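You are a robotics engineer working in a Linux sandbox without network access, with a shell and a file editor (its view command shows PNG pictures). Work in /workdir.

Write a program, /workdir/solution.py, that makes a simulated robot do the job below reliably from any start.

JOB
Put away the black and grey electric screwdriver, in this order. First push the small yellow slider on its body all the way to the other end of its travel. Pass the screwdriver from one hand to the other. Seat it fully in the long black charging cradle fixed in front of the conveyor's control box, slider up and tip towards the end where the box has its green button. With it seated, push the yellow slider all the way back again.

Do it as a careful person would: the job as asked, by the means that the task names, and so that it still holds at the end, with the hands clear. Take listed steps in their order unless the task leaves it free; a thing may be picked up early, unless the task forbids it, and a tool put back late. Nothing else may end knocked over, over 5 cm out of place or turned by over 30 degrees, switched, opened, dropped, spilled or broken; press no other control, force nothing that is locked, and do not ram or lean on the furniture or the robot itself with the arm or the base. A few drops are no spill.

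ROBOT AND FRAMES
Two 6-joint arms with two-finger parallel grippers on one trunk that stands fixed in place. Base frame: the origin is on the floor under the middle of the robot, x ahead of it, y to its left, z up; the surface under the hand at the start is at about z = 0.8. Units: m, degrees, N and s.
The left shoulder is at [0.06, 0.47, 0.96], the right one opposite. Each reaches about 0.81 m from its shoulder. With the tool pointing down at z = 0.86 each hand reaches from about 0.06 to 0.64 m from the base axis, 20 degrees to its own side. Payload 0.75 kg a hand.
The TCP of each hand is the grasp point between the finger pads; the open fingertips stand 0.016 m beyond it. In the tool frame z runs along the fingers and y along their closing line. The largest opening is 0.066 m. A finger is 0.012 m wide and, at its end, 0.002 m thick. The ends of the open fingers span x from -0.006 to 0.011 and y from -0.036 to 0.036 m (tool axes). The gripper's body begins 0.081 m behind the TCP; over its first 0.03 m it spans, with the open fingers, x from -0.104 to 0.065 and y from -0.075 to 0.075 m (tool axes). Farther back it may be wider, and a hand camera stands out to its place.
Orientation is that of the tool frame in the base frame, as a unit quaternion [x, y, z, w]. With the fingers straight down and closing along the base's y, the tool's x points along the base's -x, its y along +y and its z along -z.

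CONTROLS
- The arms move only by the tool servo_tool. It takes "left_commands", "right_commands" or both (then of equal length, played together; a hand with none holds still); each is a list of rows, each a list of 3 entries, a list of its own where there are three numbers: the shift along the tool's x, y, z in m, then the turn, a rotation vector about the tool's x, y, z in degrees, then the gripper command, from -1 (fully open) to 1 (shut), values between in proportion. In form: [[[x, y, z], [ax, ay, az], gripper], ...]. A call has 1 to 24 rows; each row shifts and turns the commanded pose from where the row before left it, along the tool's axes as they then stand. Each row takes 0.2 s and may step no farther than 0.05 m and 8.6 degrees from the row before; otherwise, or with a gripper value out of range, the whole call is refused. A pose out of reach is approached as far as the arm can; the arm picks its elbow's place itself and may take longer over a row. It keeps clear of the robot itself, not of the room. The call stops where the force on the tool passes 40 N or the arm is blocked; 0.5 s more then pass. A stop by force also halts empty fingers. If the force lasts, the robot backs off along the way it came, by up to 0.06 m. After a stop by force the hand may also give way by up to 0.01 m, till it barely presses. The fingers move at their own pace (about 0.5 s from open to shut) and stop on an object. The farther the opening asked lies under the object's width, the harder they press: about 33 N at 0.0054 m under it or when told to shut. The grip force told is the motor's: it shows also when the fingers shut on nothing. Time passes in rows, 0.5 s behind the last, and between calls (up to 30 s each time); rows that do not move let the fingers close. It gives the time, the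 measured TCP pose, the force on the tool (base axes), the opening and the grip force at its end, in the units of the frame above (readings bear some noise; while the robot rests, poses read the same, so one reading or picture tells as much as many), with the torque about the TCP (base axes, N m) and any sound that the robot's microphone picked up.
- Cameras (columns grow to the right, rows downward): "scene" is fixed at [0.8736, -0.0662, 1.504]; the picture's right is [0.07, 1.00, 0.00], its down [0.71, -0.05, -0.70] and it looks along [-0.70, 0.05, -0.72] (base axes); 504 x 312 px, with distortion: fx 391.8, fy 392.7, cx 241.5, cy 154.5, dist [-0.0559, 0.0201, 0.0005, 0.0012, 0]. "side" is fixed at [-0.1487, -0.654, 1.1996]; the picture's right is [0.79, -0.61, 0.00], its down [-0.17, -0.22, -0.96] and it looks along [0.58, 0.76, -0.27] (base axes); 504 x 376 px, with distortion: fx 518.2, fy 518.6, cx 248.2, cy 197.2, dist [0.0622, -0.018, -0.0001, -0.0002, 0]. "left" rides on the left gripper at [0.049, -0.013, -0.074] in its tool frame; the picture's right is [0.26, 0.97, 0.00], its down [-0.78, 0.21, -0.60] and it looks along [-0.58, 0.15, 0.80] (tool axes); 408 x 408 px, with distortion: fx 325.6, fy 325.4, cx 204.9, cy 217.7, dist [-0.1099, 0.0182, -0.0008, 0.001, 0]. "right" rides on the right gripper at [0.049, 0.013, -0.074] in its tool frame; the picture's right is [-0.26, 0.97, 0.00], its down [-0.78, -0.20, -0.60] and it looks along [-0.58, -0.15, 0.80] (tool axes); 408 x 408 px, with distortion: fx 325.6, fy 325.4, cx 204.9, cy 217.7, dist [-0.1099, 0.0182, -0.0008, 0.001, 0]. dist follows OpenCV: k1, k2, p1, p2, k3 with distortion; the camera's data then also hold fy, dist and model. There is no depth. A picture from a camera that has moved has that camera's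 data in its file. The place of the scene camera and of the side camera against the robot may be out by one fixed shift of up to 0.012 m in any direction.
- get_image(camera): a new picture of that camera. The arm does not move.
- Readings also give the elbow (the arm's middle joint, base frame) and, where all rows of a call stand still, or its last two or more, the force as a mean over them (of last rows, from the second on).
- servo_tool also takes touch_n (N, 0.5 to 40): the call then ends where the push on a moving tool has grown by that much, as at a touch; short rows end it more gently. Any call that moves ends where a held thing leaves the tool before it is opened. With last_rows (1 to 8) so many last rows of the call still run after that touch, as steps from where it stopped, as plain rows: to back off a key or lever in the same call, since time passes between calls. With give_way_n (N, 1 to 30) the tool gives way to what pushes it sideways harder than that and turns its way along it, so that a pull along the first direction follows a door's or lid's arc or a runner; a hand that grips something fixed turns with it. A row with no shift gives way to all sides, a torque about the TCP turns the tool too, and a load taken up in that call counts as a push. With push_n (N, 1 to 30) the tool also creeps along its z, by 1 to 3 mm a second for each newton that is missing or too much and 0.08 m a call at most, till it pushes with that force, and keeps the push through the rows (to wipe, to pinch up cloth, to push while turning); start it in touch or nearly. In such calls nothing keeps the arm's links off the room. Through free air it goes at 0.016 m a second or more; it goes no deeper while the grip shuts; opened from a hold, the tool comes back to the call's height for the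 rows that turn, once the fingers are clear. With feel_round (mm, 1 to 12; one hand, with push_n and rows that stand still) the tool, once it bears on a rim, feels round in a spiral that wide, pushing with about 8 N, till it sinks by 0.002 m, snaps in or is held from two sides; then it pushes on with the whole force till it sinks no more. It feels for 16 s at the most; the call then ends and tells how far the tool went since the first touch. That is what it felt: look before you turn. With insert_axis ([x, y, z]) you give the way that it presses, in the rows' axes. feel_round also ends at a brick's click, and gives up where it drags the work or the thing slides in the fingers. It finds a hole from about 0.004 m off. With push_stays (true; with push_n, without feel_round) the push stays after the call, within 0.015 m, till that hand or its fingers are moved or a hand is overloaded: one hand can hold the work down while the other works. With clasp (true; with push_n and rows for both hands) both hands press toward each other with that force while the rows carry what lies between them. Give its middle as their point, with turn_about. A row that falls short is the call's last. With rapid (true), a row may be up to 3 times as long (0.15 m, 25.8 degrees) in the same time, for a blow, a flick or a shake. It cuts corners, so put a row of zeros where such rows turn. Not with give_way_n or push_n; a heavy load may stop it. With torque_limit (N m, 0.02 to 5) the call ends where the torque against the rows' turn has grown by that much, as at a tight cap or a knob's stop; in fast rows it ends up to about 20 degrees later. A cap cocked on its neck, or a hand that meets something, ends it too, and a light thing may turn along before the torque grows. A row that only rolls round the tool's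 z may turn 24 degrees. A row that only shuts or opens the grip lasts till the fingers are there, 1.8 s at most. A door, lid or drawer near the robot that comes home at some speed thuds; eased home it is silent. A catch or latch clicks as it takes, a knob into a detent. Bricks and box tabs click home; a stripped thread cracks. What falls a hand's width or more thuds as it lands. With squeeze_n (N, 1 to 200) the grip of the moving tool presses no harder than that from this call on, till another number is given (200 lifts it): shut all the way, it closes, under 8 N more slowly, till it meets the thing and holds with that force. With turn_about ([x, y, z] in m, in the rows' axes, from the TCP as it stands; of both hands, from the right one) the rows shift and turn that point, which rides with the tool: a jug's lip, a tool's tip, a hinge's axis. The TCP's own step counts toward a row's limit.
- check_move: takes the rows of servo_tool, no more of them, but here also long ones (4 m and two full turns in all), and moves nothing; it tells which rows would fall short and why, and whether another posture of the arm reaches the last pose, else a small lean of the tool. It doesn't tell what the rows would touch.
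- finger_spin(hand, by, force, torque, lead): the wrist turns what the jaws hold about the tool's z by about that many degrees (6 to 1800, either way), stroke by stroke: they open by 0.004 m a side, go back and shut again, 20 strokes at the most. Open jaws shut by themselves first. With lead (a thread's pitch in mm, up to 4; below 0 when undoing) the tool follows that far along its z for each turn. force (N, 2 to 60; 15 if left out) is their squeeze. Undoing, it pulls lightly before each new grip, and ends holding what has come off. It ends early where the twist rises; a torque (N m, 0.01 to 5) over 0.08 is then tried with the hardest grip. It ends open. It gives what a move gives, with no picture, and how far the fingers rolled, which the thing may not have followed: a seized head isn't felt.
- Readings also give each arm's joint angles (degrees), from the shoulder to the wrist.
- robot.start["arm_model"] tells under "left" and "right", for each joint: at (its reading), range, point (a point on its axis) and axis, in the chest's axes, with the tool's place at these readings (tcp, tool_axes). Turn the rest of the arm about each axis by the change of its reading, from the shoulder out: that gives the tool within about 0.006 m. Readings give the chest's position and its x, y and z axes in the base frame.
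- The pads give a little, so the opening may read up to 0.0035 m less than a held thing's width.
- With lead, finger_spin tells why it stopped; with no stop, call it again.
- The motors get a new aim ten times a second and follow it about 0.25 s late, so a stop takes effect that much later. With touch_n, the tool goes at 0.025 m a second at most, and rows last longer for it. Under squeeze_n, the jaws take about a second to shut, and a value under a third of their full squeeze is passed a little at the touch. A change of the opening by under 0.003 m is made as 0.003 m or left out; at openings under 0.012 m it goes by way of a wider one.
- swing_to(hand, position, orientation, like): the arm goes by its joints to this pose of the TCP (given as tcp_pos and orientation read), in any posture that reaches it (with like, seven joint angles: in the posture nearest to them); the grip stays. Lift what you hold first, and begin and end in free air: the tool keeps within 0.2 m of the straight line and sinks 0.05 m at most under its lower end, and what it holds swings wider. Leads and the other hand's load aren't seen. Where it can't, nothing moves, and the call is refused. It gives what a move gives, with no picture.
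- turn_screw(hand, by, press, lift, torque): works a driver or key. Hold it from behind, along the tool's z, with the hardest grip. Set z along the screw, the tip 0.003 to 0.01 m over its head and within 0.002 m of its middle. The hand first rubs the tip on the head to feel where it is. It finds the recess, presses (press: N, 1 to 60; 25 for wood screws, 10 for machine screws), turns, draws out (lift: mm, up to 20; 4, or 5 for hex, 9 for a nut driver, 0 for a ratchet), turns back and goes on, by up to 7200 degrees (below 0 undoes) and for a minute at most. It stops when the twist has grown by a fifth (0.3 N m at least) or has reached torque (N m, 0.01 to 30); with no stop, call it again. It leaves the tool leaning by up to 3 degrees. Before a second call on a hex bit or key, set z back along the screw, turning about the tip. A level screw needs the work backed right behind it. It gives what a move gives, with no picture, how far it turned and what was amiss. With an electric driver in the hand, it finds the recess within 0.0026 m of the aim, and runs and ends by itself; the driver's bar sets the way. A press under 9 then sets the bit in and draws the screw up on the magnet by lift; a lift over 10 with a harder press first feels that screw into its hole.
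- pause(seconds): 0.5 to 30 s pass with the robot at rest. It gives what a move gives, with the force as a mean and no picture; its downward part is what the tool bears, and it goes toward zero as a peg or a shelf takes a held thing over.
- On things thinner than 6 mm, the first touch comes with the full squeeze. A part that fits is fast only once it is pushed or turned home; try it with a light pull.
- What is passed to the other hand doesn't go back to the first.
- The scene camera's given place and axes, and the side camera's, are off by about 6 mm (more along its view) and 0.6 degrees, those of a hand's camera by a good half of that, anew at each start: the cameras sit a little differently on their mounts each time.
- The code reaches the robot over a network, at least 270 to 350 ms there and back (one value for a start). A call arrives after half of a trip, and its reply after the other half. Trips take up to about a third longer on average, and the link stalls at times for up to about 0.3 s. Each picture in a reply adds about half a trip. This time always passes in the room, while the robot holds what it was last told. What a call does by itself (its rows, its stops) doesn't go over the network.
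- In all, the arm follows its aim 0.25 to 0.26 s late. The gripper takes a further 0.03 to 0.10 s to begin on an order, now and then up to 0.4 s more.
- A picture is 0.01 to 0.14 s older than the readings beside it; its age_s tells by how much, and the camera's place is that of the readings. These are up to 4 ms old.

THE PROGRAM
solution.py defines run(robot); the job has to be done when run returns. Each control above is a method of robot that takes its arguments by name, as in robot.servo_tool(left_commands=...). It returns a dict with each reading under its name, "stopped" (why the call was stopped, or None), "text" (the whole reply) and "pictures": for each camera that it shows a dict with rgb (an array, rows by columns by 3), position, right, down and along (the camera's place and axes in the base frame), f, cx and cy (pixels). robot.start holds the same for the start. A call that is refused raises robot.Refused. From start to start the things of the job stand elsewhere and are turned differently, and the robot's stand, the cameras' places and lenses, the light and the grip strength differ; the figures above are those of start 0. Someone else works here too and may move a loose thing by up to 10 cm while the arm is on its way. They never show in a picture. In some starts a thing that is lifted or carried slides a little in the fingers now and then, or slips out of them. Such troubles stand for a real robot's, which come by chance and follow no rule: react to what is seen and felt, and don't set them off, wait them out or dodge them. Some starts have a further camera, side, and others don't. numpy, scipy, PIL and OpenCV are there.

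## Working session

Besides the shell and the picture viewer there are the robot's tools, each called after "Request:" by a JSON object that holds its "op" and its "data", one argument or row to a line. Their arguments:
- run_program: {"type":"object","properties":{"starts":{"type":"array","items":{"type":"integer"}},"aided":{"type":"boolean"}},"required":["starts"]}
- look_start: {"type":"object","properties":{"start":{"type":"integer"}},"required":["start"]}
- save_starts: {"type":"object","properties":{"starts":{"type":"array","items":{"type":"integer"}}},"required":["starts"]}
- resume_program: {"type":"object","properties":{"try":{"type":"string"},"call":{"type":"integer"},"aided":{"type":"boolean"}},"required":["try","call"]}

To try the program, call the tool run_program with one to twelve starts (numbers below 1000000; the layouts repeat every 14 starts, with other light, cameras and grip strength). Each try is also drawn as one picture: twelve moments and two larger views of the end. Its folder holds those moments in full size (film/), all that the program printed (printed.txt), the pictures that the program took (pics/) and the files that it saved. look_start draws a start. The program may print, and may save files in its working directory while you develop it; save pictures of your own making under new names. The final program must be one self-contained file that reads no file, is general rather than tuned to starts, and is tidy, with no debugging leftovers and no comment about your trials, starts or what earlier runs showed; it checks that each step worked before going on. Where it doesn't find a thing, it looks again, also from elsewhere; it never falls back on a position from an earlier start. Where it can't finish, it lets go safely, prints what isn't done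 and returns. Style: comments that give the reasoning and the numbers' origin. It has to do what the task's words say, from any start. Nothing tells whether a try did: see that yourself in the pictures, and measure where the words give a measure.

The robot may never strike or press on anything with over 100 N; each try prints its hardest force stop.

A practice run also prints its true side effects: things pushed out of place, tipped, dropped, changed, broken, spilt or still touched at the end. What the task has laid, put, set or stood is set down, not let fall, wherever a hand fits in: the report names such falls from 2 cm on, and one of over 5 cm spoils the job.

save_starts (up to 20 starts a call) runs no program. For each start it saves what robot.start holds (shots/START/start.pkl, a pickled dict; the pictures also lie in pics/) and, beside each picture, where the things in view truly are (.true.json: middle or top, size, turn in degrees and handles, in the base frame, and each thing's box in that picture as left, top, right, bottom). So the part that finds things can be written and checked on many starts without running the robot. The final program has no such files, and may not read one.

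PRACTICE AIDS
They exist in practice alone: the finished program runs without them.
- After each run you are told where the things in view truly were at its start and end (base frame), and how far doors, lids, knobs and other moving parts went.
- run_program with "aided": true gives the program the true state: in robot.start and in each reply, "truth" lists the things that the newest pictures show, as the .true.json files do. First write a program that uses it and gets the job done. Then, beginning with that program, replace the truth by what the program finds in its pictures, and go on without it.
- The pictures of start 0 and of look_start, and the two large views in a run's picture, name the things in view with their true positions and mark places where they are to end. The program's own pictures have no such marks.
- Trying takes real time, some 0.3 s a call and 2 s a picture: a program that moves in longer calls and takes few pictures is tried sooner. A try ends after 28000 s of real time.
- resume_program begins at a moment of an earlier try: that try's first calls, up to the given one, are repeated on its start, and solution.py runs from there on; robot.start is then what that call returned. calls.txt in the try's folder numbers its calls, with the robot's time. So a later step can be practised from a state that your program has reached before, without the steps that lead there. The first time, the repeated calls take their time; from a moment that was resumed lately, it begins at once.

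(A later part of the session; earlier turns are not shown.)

```bash
cd /workdir/dev; ls -la . src; cat build.sh; cat src/1_base.py; cat src/2_vision.py
```

```text
.:
total 168
drwxr-xr-x 3 agent agent  4096 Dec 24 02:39 .
drwxr-xr-x 8 agent agent  4096 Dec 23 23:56 ..
-rw-r--r-- 1 agent agent  1333 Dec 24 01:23 aim.py
-rw-r--r-- 1 agent agent  3913 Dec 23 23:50 ba1.py
-rwxr-xr-x 1 agent agent   108 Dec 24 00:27 build.sh
-rw-r--r-- 1 agent agent   391 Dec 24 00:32 calls.py
-rw-r--r-- 1 agent agent  1071 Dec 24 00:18 clear.py
-rw-r--r-- 1 agent agent  2327 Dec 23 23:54 common.py
-rw-r--r-- 1 agent agent  1808 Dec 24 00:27 devlog.py
-rw-r--r-- 1 agent agent   729 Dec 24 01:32 exp1.py
-rw-r--r-- 1 agent agent  1759 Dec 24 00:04 exp2.py
-rw-r--r-- 1 agent agent  2496 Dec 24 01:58 exp2.txt
-rw-r--r-- 1 agent agent  1799 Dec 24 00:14 exp3.py
-rw-r--r-- 1 agent agent  1128 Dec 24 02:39 exp3.txt
-rw-r--r-- 1 agent agent  3993 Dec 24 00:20 exp4.py
-rw-r--r-- 1 agent agent  2883 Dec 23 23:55 fing.py
-rw-r--r-- 1 agent agent  1161 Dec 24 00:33 fr.py
-rw-r--r-- 1 agent agent  5049 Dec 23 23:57 geo1.py
-rw-r--r-- 1 agent agent  3199 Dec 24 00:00 geo2.py
-rw-r--r-- 1 agent agent  1910 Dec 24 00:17 hand.py
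-rw-r--r-- 1 agent agent  1022 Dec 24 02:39 jump.py
-rw-r--r-- 1 agent agent  1200 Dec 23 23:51 kin.py
-rw-r--r-- 1 agent agent   511 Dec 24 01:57 kp.py
-rw-r--r-- 1 agent agent   736 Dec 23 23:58 lib.py
-rw-r--r-- 1 agent agent 13503 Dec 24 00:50 old_4_job.py
-rw-r--r-- 1 agent agent   779 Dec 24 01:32 pushstat.py
-rw-r--r-- 1 agent agent   662 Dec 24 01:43 seatstat.py
drwxr-xr-x 2 agent agent  4096 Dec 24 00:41 src
-rw-r--r-- 1 agent agent  1494 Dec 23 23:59 t1.py
-rw-r--r-- 1 agent agent  1638 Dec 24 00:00 t2.py
-rw-r--r-- 1 agent agent   679 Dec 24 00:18 t3.py
-rw-r--r-- 1 agent agent  1086 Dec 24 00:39 t5.py
-rw-r--r-- 1 agent agent   592 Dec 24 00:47 t6.py
-rw-r--r-- 1 agent agent   612 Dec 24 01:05 t7.py
-rw-r--r-- 1 agent agent  1948 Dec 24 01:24 t8.py
-rwxr-xr-x 1 agent agent   114 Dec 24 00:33 tr.sh
-rw-r--r-- 1 agent agent   557 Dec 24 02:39 tru.py
-rw-r--r-- 1 agent agent  1120 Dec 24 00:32 v1.py

src:
total 72
drwxr-xr-x 2 agent agent  4096 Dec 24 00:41 .
drwxr-xr-x 3 agent agent  4096 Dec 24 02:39 ..
-rw-r--r-- 1 agent agent  2929 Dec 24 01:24 1_base.py
-rw-r--r-- 1 agent agent 21181 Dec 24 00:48 2_vision.py
-rw-r--r-- 1 agent agent 10905 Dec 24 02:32 3_arm.py
-rw-r--r-- 1 agent agent 23851 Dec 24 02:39 4_job.py
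#!/bin/sh
cd /workdir/dev; cat src/[1-4]*.py devlog.py > ../solution.py; cd ..; python -c "import solution"
"""Put the electric screwdriver away in its charging cradle."""
from functools import partial
from itertools import product

import cv2
import numpy as np
from scipy.ndimage import gaussian_filter1d
from scipy.spatial.transform import Rotation

X, Y, Z = np.eye(3)
TABLE = 0.8
RADIUS = 0.019
REAR, SEAM, SHOULDER, NOSE, TIP = -0.092, 0.006, 0.064, 0.092, 0.143
SLIDER_FRONT, TRAVEL = 0.037, 0.009
SLIDER_REAR = SLIDER_FRONT - TRAVEL
SLIDER_HALF, SLIDER_TOP = 0.0047, 0.0243
OPEN = 0.066
WRIST = 0.2
FINGERTIP = np.array([0.003, 0.0, 0.016])


class Trouble(Exception):
    """A step could not be done."""


def other_end(end):
    return SLIDER_REAR if end == SLIDER_FRONT else SLIDER_FRONT


# ---------------------------------------------------------------- geometry

def norm(v):
    return np.linalg.norm(v, axis=-1)


def unit(v):
    return v / np.maximum(np.linalg.norm(v, axis=-1, keepdims=True), 1e-12)


def ramp(value, zero, one):
    """A soft threshold: 0 at `zero`, 1 at `one`."""
    return np.clip((value - zero) / (one - zero), 0, 1)


def frame(rotation, place):
    pose = np.eye(4)
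    pose[:3, :3], pose[:3, 3] = rotation, place
    return pose


def shift(vector):
    return frame(np.eye(3), vector)


def turn(axis, degrees):
    return nudge(np.r_[0, 0, 0, np.radians(degrees) * axis])


def nudge(six):
    """The pose made of a shift (m) and a rotation vector (rad)."""
    return frame(cv2.Rodrigues(np.array(six[3:6], float))[0], six[:3])


def six_of(pose):
    return np.r_[pose[:3, 3], Rotation.from_matrix(pose[:3, :3]).as_rotvec()]


def inv(pose):
    return frame(pose[:3, :3].T, -pose[:3, :3].T @ pose[:3, 3])


def at(pose, points):
    return np.asarray(points) @ pose[:3, :3].T + pose[:3, 3]


def square(axes):
    """The rotation nearest to three rounded axes."""
    u, _, v = np.linalg.svd(np.column_stack(axes))
    return u @ v


def heading(vector):
    return np.degrees(np.arctan2(vector[1], vector[0]))


def wrap(degrees):
    return (degrees + 180) % 360 - 180


def upright(pose):
    """The pose turned about its x axis until its z points as nearly up as it can."""
    across = unit(np.cross(Z, pose[:3, 0]))
    return frame(np.column_stack([pose[:3, 0], across, np.cross(pose[:3, 0], across)]), pose[:3, 3])


def roll_of(pose):
    return np.degrees(np.arctan2(pose[2, 1], pose[2, 2]))


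def slope_of(pose):
    return np.degrees(np.arcsin(np.clip(pose[2, 0], -1, 1)))


def box(xs, ys, zs):
    return np.array([[x, y, z] for x in xs for y in ys for z in zs])


def rings(*stations):
    """Points round the x axis at each (x, radius)."""
    angle = np.linspace(0, 2 * np.pi, 48, endpoint=False)
    return np.vstack([np.column_stack([x + 0 * angle, r * np.sin(angle), r * np.cos(angle)]) for x, r in stations])


def jacobian(function, x):
    here = function(x)
    return here, np.column_stack([(function(x + step) - here) / 1e-6 for step in np.eye(len(x)) * 1e-6])


# ---------------------------------------------------------------- pictures

GREY, WARM, BLUE, DARK, HOUSING = range(5)


class Picture:
    def __init__(self, data, gain=None):
        self.data = data
        self.pose = frame(square([data["right"], data["down"], data["along"]]), data["position"])
        self.focal = np.array([data["f"], data.get("fy", data["f"])])
        self.centre = np.array([data["cx"], data["cy"]])
        self.dist = np.array(data.get("dist", np.zeros(5)), float)
        rgb = cv2.GaussianBlur(np.asarray(data["rgb"], np.float32), (0, 0), 0.7)
        self.free = np.ones(rgb.shape[:2], np.uint8)
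        self.murky = np.zeros_like(self.free)
        self.gain = self.white_balance(rgb) if gain is None else gain
        self.rgb = rgb * self.gain
        r, g, b = cv2.split(self.rgb)
        grey = (r + g + b) / 3
        warm = cv2.GaussianBlur(r - b, (0, 0), 0.7)
        housing = ramp(-warm, 0.06, 0.12) * ramp(-warm / (grey + 0.02), 0.12, 0.22)
        dark = ramp(grey, 0.55, 0.38) * (1 - housing)
        self.layers = np.dstack([grey, warm, b - 0.3 * r, dark, housing]).astype(np.float32)

    def white_balance(self, rgb):
        uv = self.project(at(inv(self.pose), box(np.arange(0.28, 0.5, 0.01), np.arange(-0.3, 0.5, 0.01), [TABLE])))
        colours = sample(rgb, uv[self.shows(uv)])
        if len(colours) < 30 or np.percentile(colours.mean(1), 85) < 110:
            colours = rgb[::8, ::8].reshape(-1, 3)
        light = colours[colours.mean(1) >= 0.85 * np.percentile(colours.mean(1), 90)]
        return (np.array([1.04, 1.0, 0.96]) / np.median(light, 0)).astype(np.float32)

    def project(self, points):
        xy = points[..., :2] / np.maximum(points[..., 2:], 1e-3)
        x, y = xy[..., 0], xy[..., 1]
        k1, k2, p1, p2, k3 = self.dist
        r2 = np.minimum(x * x + y * y, 1.5)
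        radial = 1 + r2 * (k1 + r2 * (k2 + r2 * k3))
        bent = np.stack([x * radial + 2 * p1 * x * y + p2 * (r2 + 2 * x * x),
                         y * radial + 2 * p2 * x * y + p1 * (r2 + 2 * y * y)], -1)
        return bent * self.focal + self.centre

    def ray(self, uv):
        xy = (np.asarray(uv, float) - self.centre) / self.focal
        return unit(np.r_[cv2.undistortPoints(xy.reshape(1, 1, 2), np.eye(3), self.dist).ravel(), 1])

    def on_level(self, uv, height):
        way = self.pose[:3, :3] @ self.ray(uv)
        return self.pose[:3, 3] + way * (height - self.pose[2, 3]) / min(way[2], -0.02)

    def shows(self, uv):
        size = np.array(self.free.shape[::-1])
        inside = ((uv > 3) & (uv < size - 4)).all(-1)
        cell = np.clip(np.rint(uv), 0, size - 1).astype(int)
        return inside & (self.free[cell[..., 1], cell[..., 0]] > 0)

    def cover(self, solids, margin):
        mask = np.zeros_like(self.free)
        for solid in solids:
            uv = self.project(outline(solid, np.eye(4), 0.03)[0])
            if len(uv) > 2:
                cv2.fillPoly(mask, [np.rint(np.clip(uv, -5000, 5000)).astype(np.int32)], 1)
        return cv2.dilate(mask, cv2.getStructuringElement(cv2.MORPH_ELLIPSE, (2 * margin + 1,) * 2))


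def sample(image, uv):
    u = np.clip(uv[..., 0], 0, image.shape[1] - 1.001)
    v = np.clip(uv[..., 1], 0, image.shape[0] - 1.001)
    col, row = u.astype(int), v.astype(int)
    u, v = (u - col, v - row) if image.ndim == 2 else ((u - col)[..., None], (v - row)[..., None])
    return ((image[row, col] * (1 - u) + image[row, col + 1] * u) * (1 - v)
            + (image[row + 1, col] * (1 - u) + image[row + 1, col + 1] * u) * v)


def blobs(mask, least):
    _, _, stats, centres = cv2.connectedComponentsWithStats(mask.astype(np.uint8))
    return [(centre, stat[4]) for centre, stat in zip(centres[1:], stats[1:]) if stat[4] >= least]


def outline(solid, pose, step=0.012):
    seen = at(pose, solid)
    ahead = seen[:, 2] > 0.012
    if ahead.sum() < 3:
        return np.zeros((0, 3)), np.zeros((0, 3))
    solid, seen = solid[ahead], seen[ahead]
    flat = (seen[:, :2] / seen[:, 2:]).astype(np.float32)
    hull = cv2.convexHull(flat, returnPoints=False)[:, 0]
    hull = np.r_[hull, hull[0]]
    length = np.r_[0, np.cumsum(norm(np.diff(flat[hull], axis=0).astype(float)))]
    marks = np.arange(0, length[-1] - 1e-9, step)
    side = np.searchsorted(length, marks, "right") - 1
    a, b = hull[side], hull[side + 1]
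    part = (marks - length[side]) / (length[side + 1] - length[side])
    part = part / seen[b, 2] / (part / seen[b, 2] + (1 - part) / seen[a, 2])
    return solid[a] + (solid[b] - solid[a]) * part[:, None], unit(solid[b] - solid[a])


def find_edges(picture, pose, points, tangents, cues, reach):
    uv = picture.project(at(pose, points))
    normal = unit(picture.project(at(pose, points + 1e-4 * tangents)) - uv)[:, ::-1] * [1, -1]
    steps = np.arange(-reach - 2, reach + 2.1, 0.5)
    line = uv[:, None] + normal[:, None] * steps[:, None]
    along = (normal[:, ::-1] * [1, -1])[:, None]
    values = sum(sample(picture.layers, line + k * along) for k in (-1.3, 0, 1.3)) / 3
    slope = 2 * gaussian_filter1d(values, 2, axis=1, order=1)
    rise = np.max([weight * slope[..., layer] for layer, weight in cues], 0)
    crest = (rise >= np.roll(rise, 1, 1)) & (rise >= np.roll(rise, -1, 1)) & picture.shows(line)
    best = (rise * crest * (1 - 0.3 * np.abs(steps) / reach))[:, 3:-3].argmax(1) + 3
    before, peak, after = (rise[np.arange(len(uv)), best + k] for k in (-1, 0, 1))
    offset = steps[best] + 0.25 * (before - after) / np.minimum(before - 2 * peak + after, -1e-9)
    shown = picture.shows(uv)
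    good = shown & (peak > 0.014) & (peak >= np.maximum(before, after))
    return points[good], (uv + normal * offset[:, None])[good], normal[good], shown.sum()


class Fit:
    def __init__(self, picture, guess, spread, match, reaches):
        x = np.zeros(6)
        prior = np.diag(np.asarray(spread, float) ** -2)
        self.pose, self.support, self.count = guess, 0.0, 0
        for reach in reaches:
            groups = match(guess @ nudge(x), reach)
            points, found, normal = (np.vstack([group[k] for group in groups]) for k in range(3))
            if len(points) < 12:
                return

            def misses(six):
                return ((picture.project(at(guess @ nudge(six), points)) - found) * normal).sum(1)

            for _ in range(5):
                miss, slope = jacobian(misses, x)
                trust = 1 / (1 + (4 * miss / reach) ** 2) / max(1, reach / 4) ** 2
                weight = slope.T @ (slope * trust[:, None])
                x -= np.linalg.solve(weight + prior, slope.T @ (trust * miss) + prior @ x)
        self.pose = guess @ nudge(x)
        self.found, self.miss = found, misses(x)
        self.count = int((np.abs(self.miss) < 1.0).sum())
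        self.support = self.count / sum(group[3] for group in groups)


# ---------------------------------------------------------------- the fingers

def finger_solids(width):
    corners = np.array([[-0.0015, -0.0003, 0.016], [0.008, -0.0003, 0.016], [0.008, 0.0022, 0.016],
                        [0.0205, 0.024, -0.04], [-0.0206, 0.024, -0.04], [-0.031, 0.0075, -0.07],
                        [0.0, 0.036, -0.07]])
    return [(corners + Y * width / 2) * [1, side, 1] for side in (-1, 1)]


def finger_edges(width):
    edges = [([0.007, -0.00025, 0.016], [-0.0015, -0.00025, 0.016], 7),
             ([-0.0015, -0.00025, 0.016], [-0.01376, 0.003, -0.02], 14),
             ([0.01248, 0.00988, -0.004], [0.0081, 0.00213, 0.016], 12)]
    points, tangents = [], []
    for side in (-1, 1):
        for start, end, count in edges:
            start, end = (np.array([start, end]) + Y * width / 2) * [1, side, 1]
            points += [start + (end - start) * part for part in np.linspace(0.15, 0.85, count)]
            tangents += [unit(start - end) * side] * count
    return np.array(points), np.array(tangents)


def fit_mount(picture, mount, width):
    points, tangents = finger_edges(width)
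    tool = inv(mount)
    normal = unit(picture.project(at(tool, points + 1e-4 * tangents)) - picture.project(at(tool, points)))
    normal = normal[:, ::-1] * [1, -1]
    across = np.arange(-0.009, 0.0091, 0.00075)
    tries = box(across, across, [-0.008, -0.004, 0, 0.004, 0.008])
    uv = picture.project(at(tool, points) + tries[:, None])
    level = np.log(picture.layers[..., GREY] + 0.05)
    score = np.minimum(sample(level, uv + 3 * normal) - sample(level, uv - 3 * normal), 0.6).sum(1)
    return Fit(picture, shift(tries[score.argmax()]) @ tool, [0.004] * 3 + [0.006] * 3,
               lambda pose, reach: [find_edges(picture, pose, points, tangents, [(GREY, 0.5)], reach)], (8, 4, 3))


# ---------------------------------------------------------------- the screwdriver

HANDLE = rings((REAR, 0.0173), (-0.0865, RADIUS), (SEAM, RADIUS))
BARREL = rings((SEAM, 0.0188), (0.0545, 0.0188), (SHOULDER, 0.0172))
WHOLE = np.vstack([HANDLE, BARREL, rings((0.085, 0.014), (TIP, 0.003))])
SLIDER = box([-SLIDER_HALF, SLIDER_HALF], [-SLIDER_HALF, SLIDER_HALF], [0.0186, SLIDER_TOP])


def driver_likeness(picture, centres, axes):
    def look(layer, stations, sides):
        middle = centres[:, None] + axes[:, None] * np.array(stations)[:, None]
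        across = unit(np.cross(axes[:, None], middle))
        facing = np.cross(axes[:, None], across)
        uv = picture.project(np.concatenate(
            [middle + side * across + facing * np.sqrt(max(RADIUS ** 2 - side ** 2, 0)) for side in sides], 1))
        return np.where(picture.shows(uv), sample(picture.layers[..., layer], uv), 0.5).mean(1)

    grip, barrel = [-0.085, -0.065, -0.045, -0.025, -0.012, -0.002], [0.012, 0.02, 0.046, 0.058]
    within, beside = [-0.014, 0, 0.014], [-0.025, 0.025]
    return (2 * look(DARK, grip, within) + 3 * look(HOUSING, barrel, within) - look(DARK, grip + barrel, beside)
            - look(HOUSING, barrel, beside) - look(HOUSING, [0.074, 0.082], within)
            - 0.5 * look(DARK, [0.074, 0.082], [0])
            + 0.5 * (look(DARK, [-0.09, -0.086], within) - look(DARK, [-0.094, -0.098], within) - 0.5)) / 5


def spot_driver(picture, floor=TABLE):
    best = (0.0, None)
    to_camera = inv(picture.pose)
    mask = cv2.morphologyEx(((picture.layers[..., HOUSING] > 0.5) & (picture.free > 0)).astype(np.uint8),
                            cv2.MORPH_CLOSE, np.ones((5, 5)))
    for uv, area in blobs(mask, 12):
        seed = picture.on_level(uv, floor + RADIUS)
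        seen = at(to_camera, seed)
        if not (0.12 < seed[0] < 0.72 and abs(seed[1]) < 0.62 and 2e-4 < area * (seen[2] / picture.focal[0]) ** 2 < 8e-3):
            continue
        yaw, along, across = box(np.radians(np.arange(0, 360, 5)), np.arange(0.015, 0.056, 0.008), [-0.006, 0, 0.006]).T
        axes = np.column_stack([np.cos(yaw), np.sin(yaw), 0 * yaw]) @ to_camera[:3, :3].T
        for deeper in (0, -0.02, 0.02):
            centres = (seen + deeper * unit(seen) - axes * along[:, None]
                       + np.cross(to_camera[:3, 2], axes) * across[:, None])
            score = driver_likeness(picture, centres, axes)
            k = score.argmax()
            if score[k] > best[0]:
                best = (score[k], shift(at(picture.pose, centres[k])) @ turn(Z, np.degrees(yaw[k])))
    return best


def match_driver(picture, pose, reach):
    rough = reach > 6
    points, tangents = outline(HANDLE, pose)
    keep = (points[:, 0] < SEAM - 0.002) & (sample(picture.murky, picture.project(at(pose, points))) < 0.5)
    groups = [find_edges(picture, pose, points[keep], tangents[keep], [(DARK, -0.2)] if rough else [(GREY, 0.5)], reach)]
    points, tangents = outline(BARREL, pose)
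    label = (np.abs(points[:, 0] - 0.0305) < 0.0185) & (points[:, 1] > 0.016)
    keep = (points[:, 0] > SEAM + 0.002) & (points[:, 0] < SHOULDER - 0.002) & ~label
    groups.append(find_edges(picture, pose, points[keep], tangents[keep],
                             [(HOUSING, -0.2)] if rough else [(GREY, 0.5), (WARM, 1)], reach))
    eye = inv(pose)[:3, 3]
    for station, radius, cues in ((SEAM, RADIUS, [(HOUSING, 0.2)] if rough else [(BLUE, 0.7)]),
                                  (SHOULDER, 0.0172, [(HOUSING, -0.2)] if rough else [(WARM, 1)])):
        points = rings((station, radius))
        outward = unit(points * [0, 1, 1])
        keep = (outward * unit(eye - points)).sum(1) > 0.2
        groups.append(find_edges(picture, pose, points[keep], np.cross(X, outward[keep]), cues, reach))
    return groups


def fit_slider(picture, pose):
    yellow = picture.layers[..., WARM] * (picture.rgb[..., 1] > 0.5 * picture.rgb[..., 0])
    near = picture.cover([at(pose, rings((0.02, 0.027), (0.045, 0.027)))], 1) > 0
    peak = (yellow * near).max()
    if peak < 0.35:
        return None, 0
    uv, area = max(blobs(near & (yellow > 0.4 * peak), 1), key=lambda blob: blob[1])

    def shape(x):
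        corners = picture.project(at(pose @ nudge([x[0], 0, 0, x[1], 0, 0]), SLIDER))
        moments = cv2.moments(cv2.convexHull(corners.astype(np.float32)))
        return np.array([moments["m10"], moments["m01"]]) / moments["m00"] - uv, moments["m00"]

    eye = inv(pose)[:3, 3]
    x = np.array([SLIDER_FRONT - TRAVEL / 2, np.arctan2(-eye[1], eye[2])])
    for _ in range(10):
        miss = shape(x)[0]
        slope = np.column_stack([(shape(x + step)[0] - miss) / norm(step) for step in np.diag([3e-4, 0.015])])
        x -= np.clip(np.linalg.lstsq(slope, miss, rcond=None)[0], [-0.005, -0.3], [0.005, 0.3])
    miss, expected = shape(x)
    if norm(miss) > 1.5 or not 0.7 < area / expected < 1.35:
        return None, 0
    return x[0], np.degrees(x[1])


def fit_driver(picture, guess):
    def refine(start):
        return Fit(picture, start, (0.015, 0.015, 0.015, 0.001, 0.08, 0.1),
                   lambda pose, reach: match_driver(picture, pose, reach), (16, 12, 8, 5, 3, 3))

    way = unit(at(guess, 0.02 * X))
    across = unit(np.cross(guess[:3, 0], way))
    along, aside, swung = box(np.arange(-0.016, 0.0161, 0.004), np.arange(-0.015, 0.0151, 0.003),
                              np.arange(-0.15, 0.151, 0.05)).T
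    axes = unit(guess[:3, 0] + swung[:, None] * across)
    centres = guess[:3, 3] + along[:, None] * guess[:3, 0] + aside[:, None] * across
    k = (driver_likeness(picture, centres, axes) - np.hypot(along, aside) - 0.1 * np.abs(swung)).argmax()
    likely = frame(cv2.Rodrigues(np.cross(guess[:3, 0], axes[k]))[0] @ guess[:3, :3], centres[k])
    fit = max(map(refine, (guess, likely, shift(-0.012 * way) @ likely)), key=lambda fit: fit.count * fit.support)
    fit.likeness = driver_likeness(picture, fit.pose[None, :3, 3], fit.pose[None, :3, 0])[0]
    fit.slider, roll = fit_slider(picture, fit.pose)
    fit.pose = fit.pose @ turn(X, roll)
    fit.sure = fit.count > 35 and fit.support > (0.4 if fit.slider else 0.6)
    return fit


# ---------------------------------------------------------------- the cradle

PLATE_ENDS, PLATE_SIDE, PLATE_HEIGHT = np.array([-0.1244, 0.0744]), 0.0297, 0.012
PLATE = np.vstack([box(PLATE_ENDS, [-PLATE_SIDE, PLATE_SIDE], [-0.0099, -0.0017]),
                   box([-0.1226, 0.0726], [-0.0279, 0.0279], [-PLATE_HEIGHT, 0])])
POSTS = [box([x - 0.008, x + 0.008], [0.0205 * side, 0.029 * side], [0, 0.02])
         for x in (-0.0745, 0.035) for side in (-1, 1)]
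END_WALL = box([-0.108, -0.102], [-0.021, 0.021], [0, 0.026])
SCREWS = box([-0.1161, 0.0658], [-0.0217, 0.0217], [0.001])
CONTACTS = box([-0.0649], [-0.007, 0.007], [0.0004])


def cradle_likeness(picture, centres, axes, up):
    sideways = np.cross(up, axes)

    def dark(points):
        uv = picture.project(centres[:, None] + axes[:, None] * points[:, :1] + sideways[:, None] * points[:, 1:2]
                             + up * points[:, 2:])
        return np.where(picture.shows(uv), sample(ramp(picture.layers[..., GREY], 0.55, 0.4), uv), 0.5).mean(1)

    length = np.linspace(PLATE_ENDS[0] + 0.005, PLATE_ENDS[1] - 0.005, 10)
    ends = np.array(PLATE_ENDS)
    return (0.7 * (dark(box(length, [-0.024, 0, 0.024], [0])) - dark(box(length, [-0.039, 0.039], [-0.006])))
            + 0.3 * (dark(box(ends + [0.005, -0.005], [-0.01, 0.01], [0]))
                     - dark(box(ends - [0.01, -0.01], [-0.02, 0, 0.02], [-0.006]))))


def spot_cradle(picture):
    r, g, b = cv2.split(picture.rgb)
    to_camera = inv(picture.pose)

    def buttons(mask):
        places = []
        for uv, area in blobs(cv2.morphologyEx(mask.astype(np.uint8), cv2.MORPH_OPEN, np.ones((3, 3))), 15):
            place = picture.on_level(uv, TABLE + 0.067)
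            if 1.5e-4 < area * (at(to_camera, place)[2] / picture.focal[0]) ** 2 < 1e-3:
                places.append(place)
        return places

    best = (0.0, None)
    for green in buttons((g > 1.6 * r) & (g > 1.3 * b) & (g > 0.35)):
        for red in buttons((r > 1.8 * g) & (r > 1.8 * b) & (r > 0.45)):
            if not 0.035 < norm(green - red) < 0.06:
                continue
            way = unit(green - red)
            front = np.cross(Z, way) * np.sign(np.cross(Z, way) @ -green)
            along, out, swung = box(np.arange(-0.04, 0.041, 0.004), np.arange(0.047, 0.1, 0.004),
                                    np.radians(np.arange(-8, 8.1, 2))).T
            centres = green - 0.055 * Z + along[:, None] * way + out[:, None] * front
            axes = unit(way + swung[:, None] * front)
            score = cradle_likeness(picture, at(to_camera, centres), axes @ to_camera[:3, :3].T, to_camera[:3, 2])
            k = score.argmax()
            if score[k] > best[0]:
                best = (score[k], shift(centres[k]) @ turn(Z, heading(axes[k])))
    return best


def dot_group(points, found, shown):
    """Matched dots in the form of matched edges: each counts as three edge points in either direction."""
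    return (np.repeat(np.reshape(points, (-1, 3)), 6, 0), np.repeat(np.reshape(found, (-1, 2)), 6, 0),
            np.tile(np.eye(2), (3 * len(points), 1)), 6 * shown)


def find_screws(picture, pose, reach):
    used, found = [], []
    uvs = picture.project(at(pose, SCREWS))
    shown = picture.shows(uvs)
    for point, uv in zip(SCREWS[shown], uvs[shown]):
        sigma = max(0.8, 0.0015 * picture.focal[0] / at(pose, point)[2])
        half = int(reach + 4 * sigma + 2)
        patch = cv2.getRectSubPix(picture.layers[..., GREY].copy(), (2 * half + 1,) * 2, tuple(map(float, uv)))
        disc = cv2.getStructuringElement(cv2.MORPH_ELLIPSE, (2 * int(2.5 * sigma + 1) + 1,) * 2)
        patch = cv2.GaussianBlur(cv2.morphologyEx(patch, cv2.MORPH_TOPHAT, disc), (0, 0), sigma)
        inner = patch[half - reach:half + reach + 1, half - reach:half + reach + 1]
        row, col = np.array(np.unravel_index(inner.argmax(), inner.shape)) + half - reach
        near = patch[row - 1:row + 2, col - 1:col + 2]
        if near[1, 1] > 0.06 and near[1, 1] == near.max():
            fine = [0.5 * (a - c) / min(a - 2 * b + c, -1e-9) for a, b, c in (near[1], near[:, 1])]
            used.append(point)
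            found.append(uv + [col - half, row - half] + fine)
    return dot_group(used, found, shown.sum())


def match_cradle(picture, pose, reach):
    free = picture.free
    picture.free = free & (1 - picture.cover([at(pose, solid) for solid in POSTS + [END_WALL]], 3))
    points, tangents = outline(PLATE, pose, 0.02)
    straight = ((np.abs(points[:, 1]) < PLATE_SIDE - 0.006)
                | ((np.abs(points[:, :1] - PLATE_ENDS).min(1) > 0.006)
                   & ((points[:, 1] < 0) | (np.abs(points[:, 0] + 0.02) > 0.025))))
    groups = [find_edges(picture, pose, points[straight], tangents[straight], [(GREY, 0.5)], reach)]
    if reach < 10:
        groups.append(find_screws(picture, pose, reach))
    picture.free = free
    return groups


def fit_cradle(picture, guess):
    span = np.arange(-0.032, 0.0321, 0.004)
    along, aside, swung = box(span, span, np.radians(np.arange(-9, 9.1, 3))).T
    centres = np.vstack([at(guess, np.column_stack([along, aside, 0 * along + up])) for up in (-0.012, 0, 0.012)])
    axes = np.tile(unit(guess[:3, 0] + swung[:, None] * guess[:3, 1]), (3, 1))
    k = cradle_likeness(picture, centres, axes, guess[:3, 2]).argmax()
    guess = frame(np.column_stack([axes[k], np.cross(guess[:3, 2], axes[k]), guess[:3, 2]]), centres[k])
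    on_plate = picture.cover([at(guess, PLATE)], 0) & picture.free
    gold = [uv for uv, _ in blobs(on_plate & (picture.layers[..., WARM] > 0.2), 12)]
    expected = picture.project(at(guess, CONTACTS))
    apart = expected[1] - expected[0]
    pairs = [(a, b) for a in gold for b in gold if norm(b - a - apart) < 0.35 * norm(apart)]
    if not pairs:
        return None
    pair = min(pairs, key=lambda pair: norm(pair - expected).sum())
    contacts = at(guess, CONTACTS.mean(0))
    guess = shift(norm(contacts) * picture.ray(np.mean(pair, 0)) - contacts) @ guess
    fit = Fit(picture, guess, (0.015, 0.015, 0.015, 0.06, 0.06, 0.08),
              lambda pose, reach: match_cradle(picture, pose, reach) + [dot_group(CONTACTS, pair, 2)],
              (18, 14, 9, 6, 4, 3, 3))
    fit.sure = fit.support > 0.55 and norm(picture.project(at(fit.pose, CONTACTS)) - pair).max() < 3
    return fit
```

```bash
cd /workdir/dev; cat src/3_arm.py; cat devlog.py; cat exp3.txt
```

```text
# ---------------------------------------------------------------- the arms

JOINTS = [0, 1, 3, 4, 5, 6]     # of the seven angles read, the third stands for no real joint


def trail(joints, way):
    """Degrees by which each joint trails its aim while it moves the given way.

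    Measured on the arms as aim less reading. It is the gears' friction, which at the
    shoulder grows with the arm's weight on it, that is with the sine of its angle.
    """
    out = np.sin(np.radians(joints[1]))
    return np.where(way > 0, [0.12, 0.62, 0.2 + 0.4 * out, 0.12, 0.2, 0.15],
                    [-0.12, -1.0 - 1.5 * out, -0.55 + 0.4 * out, -0.12, -0.3, -0.15])


def within_friction(joints, lead):
    """As much of an aim's lead as friction alone can hold back."""
    return np.clip(lead, trail(joints, -1), trail(joints, 1))


class Arm:
    """One arm, its gripper and its camera."""

    def __init__(self, robot, name):
        self.robot, self.name = robot, name
        start = robot.start
        model = start["arm_model"][name]
        chest = frame(square(start["chest axes"]), start["chest position"])
        self.zero = np.array(model["at"])[JOINTS]
        self.limits = np.array(model["range"])[JOINTS].T
        self.points = at(chest, model["point"])[JOINTS]
        self.axes = unit(np.array(model["axis"])[JOINTS] @ chest[:3, :3].T)
        self.tool_at_zero = chest @ frame(square(model["tool_axes"]), model["tcp"])
        self.shoulder = self.points[0]
        self.side = np.sign(self.shoulder[1])
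        self.lead = np.zeros(6)     # how far each joint's aim now lies ahead of the joint
        self.tilt = np.eye(3)       # turns the attitude that the motors tell into the true one
        self.grip = -1.0
        self.load = None            # the screwdriver's pose in the tool frame while it is held
        self.other = None
        self.read(start)
        picture = Picture(start["pictures"][name])
        self.gain = picture.gain
        self.mount = self.told_mount = inv(self.told) @ picture.pose
        self.mount_support = 0.0

    def read(self, reply):
        self.reply = reply
        self.width = reply[self.name + "_width"]
        self.stand_at(frame(Rotation.from_quat(reply[self.name + "_orientation"]).as_matrix(),
                            reply[self.name + "_tcp_pos"]), np.array(reply[self.name + "_joint angles"])[JOINTS])

    def stand_at(self, told, near):
        """Note the pose that the motors tell. It gives finer angles than those read, which are rounded."""
        self.told, self.joints = told, self.solve(told, near)

    @property
    def pose(self):
        return frame(self.tilt @ self.told[:3, :3], self.told[:3, 3])

    def as_told(self, pose):
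        return frame(self.tilt.T @ pose[:3, :3], pose[:3, 3])

    @property
    def holding(self):
        """The 38 mm body reads up to 3.5 mm less in the pads, and less again off its widest line."""
        return self.grip > 0.9 and 0.026 < self.width < 0.046

    @property
    def softness(self):
        """How much lower the aim must lie for each newton of downward force. The shoulder yields, by 1/300 rad per N m."""
        return norm((self.told[:3, 3] - self.shoulder)[:2]) ** 2 / 300

    def level_by(self, seen):
        """Learn the tool's true tilt from a thing that lies level, and give that thing's corrected pose.

        The readings are off by up to 6 degrees; a larger roll is the thing's own, and then only its axis counts.
        """
        relative = inv(self.pose) @ seen
        up = (seen if abs(roll_of(seen)) < 7 else upright(seen))[:3, 2]
        self.tilt = cv2.Rodrigues(np.cross(up, Z))[0] @ self.tilt
        return self.pose @ relative

    def forward(self, joints):
        """The tool's pose at these joint angles, and its Jacobian."""
        rotation, place = np.eye(3), np.zeros(3)
        axes, points = [], []
        for axis, point, angle in zip(self.axes, self.points, np.radians(joints - self.zero)):
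            axes.append(rotation @ axis)
            points.append(rotation @ point + place)
            rotation = rotation @ cv2.Rodrigues(axis * angle)[0]
            place = points[-1] - rotation @ point
        tool = frame(rotation, place) @ self.tool_at_zero
        return tool, np.hstack([np.cross(axes, tool[:3, 3] - np.array(points)), axes]).T

    def solve(self, goal, joints):
        """Joint angles for a told pose, by damped Newton steps from the given ones."""
        for _ in range(30):
            tool, slope = self.forward(joints)
            miss = np.r_[goal[:3, 3] - tool[:3, 3], cv2.Rodrigues(goal[:3, :3] @ tool[:3, :3].T)[0].ravel()]
            if norm(miss) < 2e-5:
                break
            step = np.linalg.solve(slope.T @ slope + 1e-4 * np.eye(6), slope.T @ miss)
            joints = joints + np.degrees(step) / max(1, 2 * np.abs(step).max())
        return joints

    def slack(self, joints):
        """Degrees to spare before a joint's end, a straight elbow or a straight wrist."""
        return min((joints - self.limits[0]).min() - 3, (self.limits[1] - joints).min() - 3,
                   joints[2] - 34, joints[4] - 4)

    def posture(self, pose):
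        """Joint angles for a pose with the elbow up and the wrist bent down, or None."""
        goal = self.as_told(pose)
        seed = np.array([-self.side * heading(at(goal, -WRIST * Z) - self.shoulder), 20, 75, 0, 75, 0])
        seed[5] = heading(self.forward(seed)[0][:3, :3].T @ goal[:3, 0]) * -self.side
        joints = wrap(self.solve(goal, seed))
        reached = norm(six_of(inv(goal) @ self.forward(joints)[0])) < 1e-3
        return joints if reached and self.slack(joints) > 0 else None

    def reaches(self, poses, spare):
        postures = (self.posture(pose) for pose in poses)
        return all(joints is not None and self.slack(joints) > spare for joints in postures)

    def plan(self, pose, speed):
        """Joint angles row by row along the straight way to a pose, speeding up and slowing down."""
        end = self.posture(pose)
        if end is None:
            raise Trouble(f"the {self.name} arm does not reach {np.round(pose[:3, 3], 3)}")
        way = six_of(inv(self.told) @ self.as_told(pose))
        angle = max(np.degrees(norm(way[3:])), np.abs(end - self.joints).max())
        count = int(np.ceil(1.3 * max(norm(way[:3]) / (0.2 * speed), angle / min(6, 60 * speed), 1.5)))
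        pace = np.minimum(np.minimum(np.arange(count), np.arange(count)[::-1]) + 0.5, 0.23 * count)
        parts = np.cumsum(pace) / pace.sum()
        path = [self.joints]
        for part in parts:
            path.append(self.solve(self.told @ nudge(part * way), path[-1]))
        if np.abs(path[-1] - end).max() > 1 or min(map(self.slack, path)) < -10:
            # The shortest turn runs into a joint's end, so the joints choose the attitudes on the way.
            trace("JOINTWAY", self.name, self.joints, end)
            path = [self.joints]
            for part in parts:
                joints = self.joints + part * (end - self.joints)
                straight = self.solve(frame(self.forward(joints)[0][:3, :3], at(self.told, part * way[:3])), joints)
                path.append(straight if self.slack(straight) > -10 else joints)

    def send(self, rows):
        for first in range(0, len(rows), 24):
            try:
                reply = self.robot.servo_tool(**{self.name + "_commands": rows[first:first + 24]})
            except self.robot.Refused as refusal:
                raise Trouble(f"a move of the {self.name} arm was refused: {refusal}") from refusal
            self.read(reply)
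            self.other.read(reply)
            if reply["stopped"]:
                self.lead[:] = 0    # a stop puts the aim back on the measured pose
                raise Trouble(reply["stopped"])

    def play(self, path):
        """Follow a path with each joint's aim ahead of it by that joint's friction; give the last aim."""
        lead = self.lead
        last, mark, rows = self.forward(path[0] + lead)[0], path[0], []
        for index, joints in enumerate(path[1:], 1):
            ahead = path[min(index + 3, len(path) - 1)] - mark
            moving = np.abs(ahead) > 0.06
            lead = np.where(moving, trail(joints, ahead), within_friction(joints, lead))
            mark = np.where(moving, joints, mark)
            tool = self.forward(joints + lead)[0]
            step = six_of(inv(last) @ tool)
            rows.append([step[:3].tolist(), np.degrees(step[3:]).tolist(), self.grip])
            last = tool
        self.send(rows + [[[0, 0, 0], [0, 0, 0], self.grip]] * 3)     # the soft arm needs 0.6 s to settle
        trace("play", self.name, len(rows), "dq", path[-1] - path[0], "short", (path[-1] - self.joints)[:3], "mm", 1000 * (self.forward(path[-1])[0] - self.told)[:3, 3], self.reply[self.name + "_wrist_force"], round(self.joints[2]))
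        aim = path[-1] + lead
        stuck = np.abs(self.joints - path[0]) < 0.08
        self.lead = np.where(stuck, within_friction(self.joints, aim - self.joints), lead)
        return aim

    def move(self, pose, speed=0.15, within=np.inf):
        """Go to a pose, and correct what is left until it is `within` that distance.

        A correction that does not move the hand only presses it on something, so it is the last.
        """
        self.play(self.plan(pose, speed))
        for _ in range(4):
            before = self.pose
            if norm((pose - before)[:3, 3]) < within:
                break
            self.play(self.plan(pose, 0.03))
            if norm((self.pose - before)[:3, 3]) < 0.3 * norm((pose - before)[:3, 3]):
                break

    def touch(self, pose):
        """Go towards a pose just beyond a surface. The next move takes back the aim that is left pressing on it."""
        self.lead = self.play(self.plan(pose, 0.03)) - self.joints

    def set_fingers(self, width):
        self.grip, self.load = float(1 - 2 * width / OPEN), None
        self.send([[[0, 0, 0], [0, 0, 0], self.grip]] * 2)

    def look(self):
        """A picture from the hand's camera, with the fingers masked and the camera's true place."""
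        picture = Picture(self.robot.get_image(camera=self.name)["pictures"][self.name], self.gain)
        self.stand_at(picture.pose @ inv(self.told_mount), self.joints)
        if self.mount_support < 0.97 and self.width > OPEN - 0.001:
            fit = fit_mount(picture, self.mount, OPEN)
            if fit.support > max(self.mount_support, 0.5):
                self.mount, self.mount_support = inv(fit.pose), fit.support
                trace("mount", self.name, fit.support, 1000 * six_of(inv(self.told_mount) @ self.mount))
        picture.pose = self.pose @ self.mount
        picture.free = 1 - picture.cover([at(inv(self.mount), solid) for solid in finger_solids(self.width)], 4)
        return picture


# ---- development only
import pickle as _pickle
_LOG = []
def trace(*a):
    with np.printoptions(precision=2, suppress=True, linewidth=250):
        _LOG.append(("trace", " ".join(str(round(float(x), 4)) if isinstance(x, (float, np.floating)) else str(x) for x in a)))
class _Spy:
    def __init__(s, r): s._r = r; s.start = r.start; s.Refused = r.Refused
    def __getattr__(s, n):
        def f(**k):
            r = getattr(s._r, n)(**k); _LOG.append((n, k, r))
            if r.get("stopped"): trace("STOPPED", r["stopped"])
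            for l in r["text"].split("\n"):
                if "sound" in l or "heard" in l: trace("SOUND", l)
            return r
        return f
def truth(r, tag=""):
    T = {t["name"]: t for t in r.get("truth", [])}
    if "electric screwdriver" in T:
        d = T["electric screwdriver"]; s = T.get("screwdriver direction slider", {})
        return f"| TRUE {d['centre']} y{d['yaw']} t{d['tilt']} s{s.get('now')}"
    return ""
def show(p): return "(%.1f %.1f %.1f h%.1f s%.1f r%.1f)" % (*(1000 * p[:3, 3]), heading(p[:, 0]), slope_of(p), roll_of(p))
_PICS = []
def keep_picture(tag, arm, pic, guess):
    import inspect
    tag = [f.function for f in inspect.stack()[1:6] if f.function not in ("see", "keep_in_sight", "<lambda>")][0]
    _PICS.append(("%d%s" % (sum(e[0] != "trace" for e in _LOG), tag), arm.name, pic.data, arm.gain, pic.pose, arm.mount, arm.width, guess, pic.murky))
_run = run
def run(robot):
    try: _run(_Spy(robot))
    finally:
        _pickle.dump((robot.start, _LOG), open("log.pkl", "wb"))
        _pickle.dump(_PICS, open("pics.pkl", "wb"))
        n = 0; out = []
        for e in _LOG:
            if e[0] == "trace": out.append("%d %s" % (n, e[1]))
            else: n += 1
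        open("trace.txt", "w").write("\n".join(out) + "\n")

_work = Job.work
def work(self):
    if not hasattr(self, "done_setup"):
        self.done_setup = True
        rng = np.random.default_rng(int(1e4 * sum(self.robot.start["left_tcp_pos"])) + SEED)
        self.search(self.right, spot_cradle, self.see_cradle, "cradle")
        self.home = SLIDER_FRONT
        self.push_slider(self.left, SLIDER_REAR); self.pushed = True
        sign, n, passed = rng.choice([-1, 1]), rng.choice([2, 3]), rng.choice([False, True])
        arm = self.left
        for k in range(n):
            if k == 0: self.pick(arm, [attitude(-0.005, 0.009, lean, 0, spin) for lean in (0, 20, -20, 40, -40) for spin in (0, 180)]); self.set_down(arm); self.driver = self.meeting()
            self.pick(arm, [attitude(-0.005, 0.009, lean, -22 * sign, spin) for lean in (0, 20, -20, 40, -40) for spin in (0, 180)])
            self.set_down(arm, -44 * sign); self.driver = self.meeting()
        self.passed = passed
        print("SCENARIO", sign, n, passed, truth(arm.reply)); trace("SCENARIO", sign, n, passed, truth(arm.reply))
        raise Trouble("setup done")
    _work(self)
Job.work = work
SEED = 0
```

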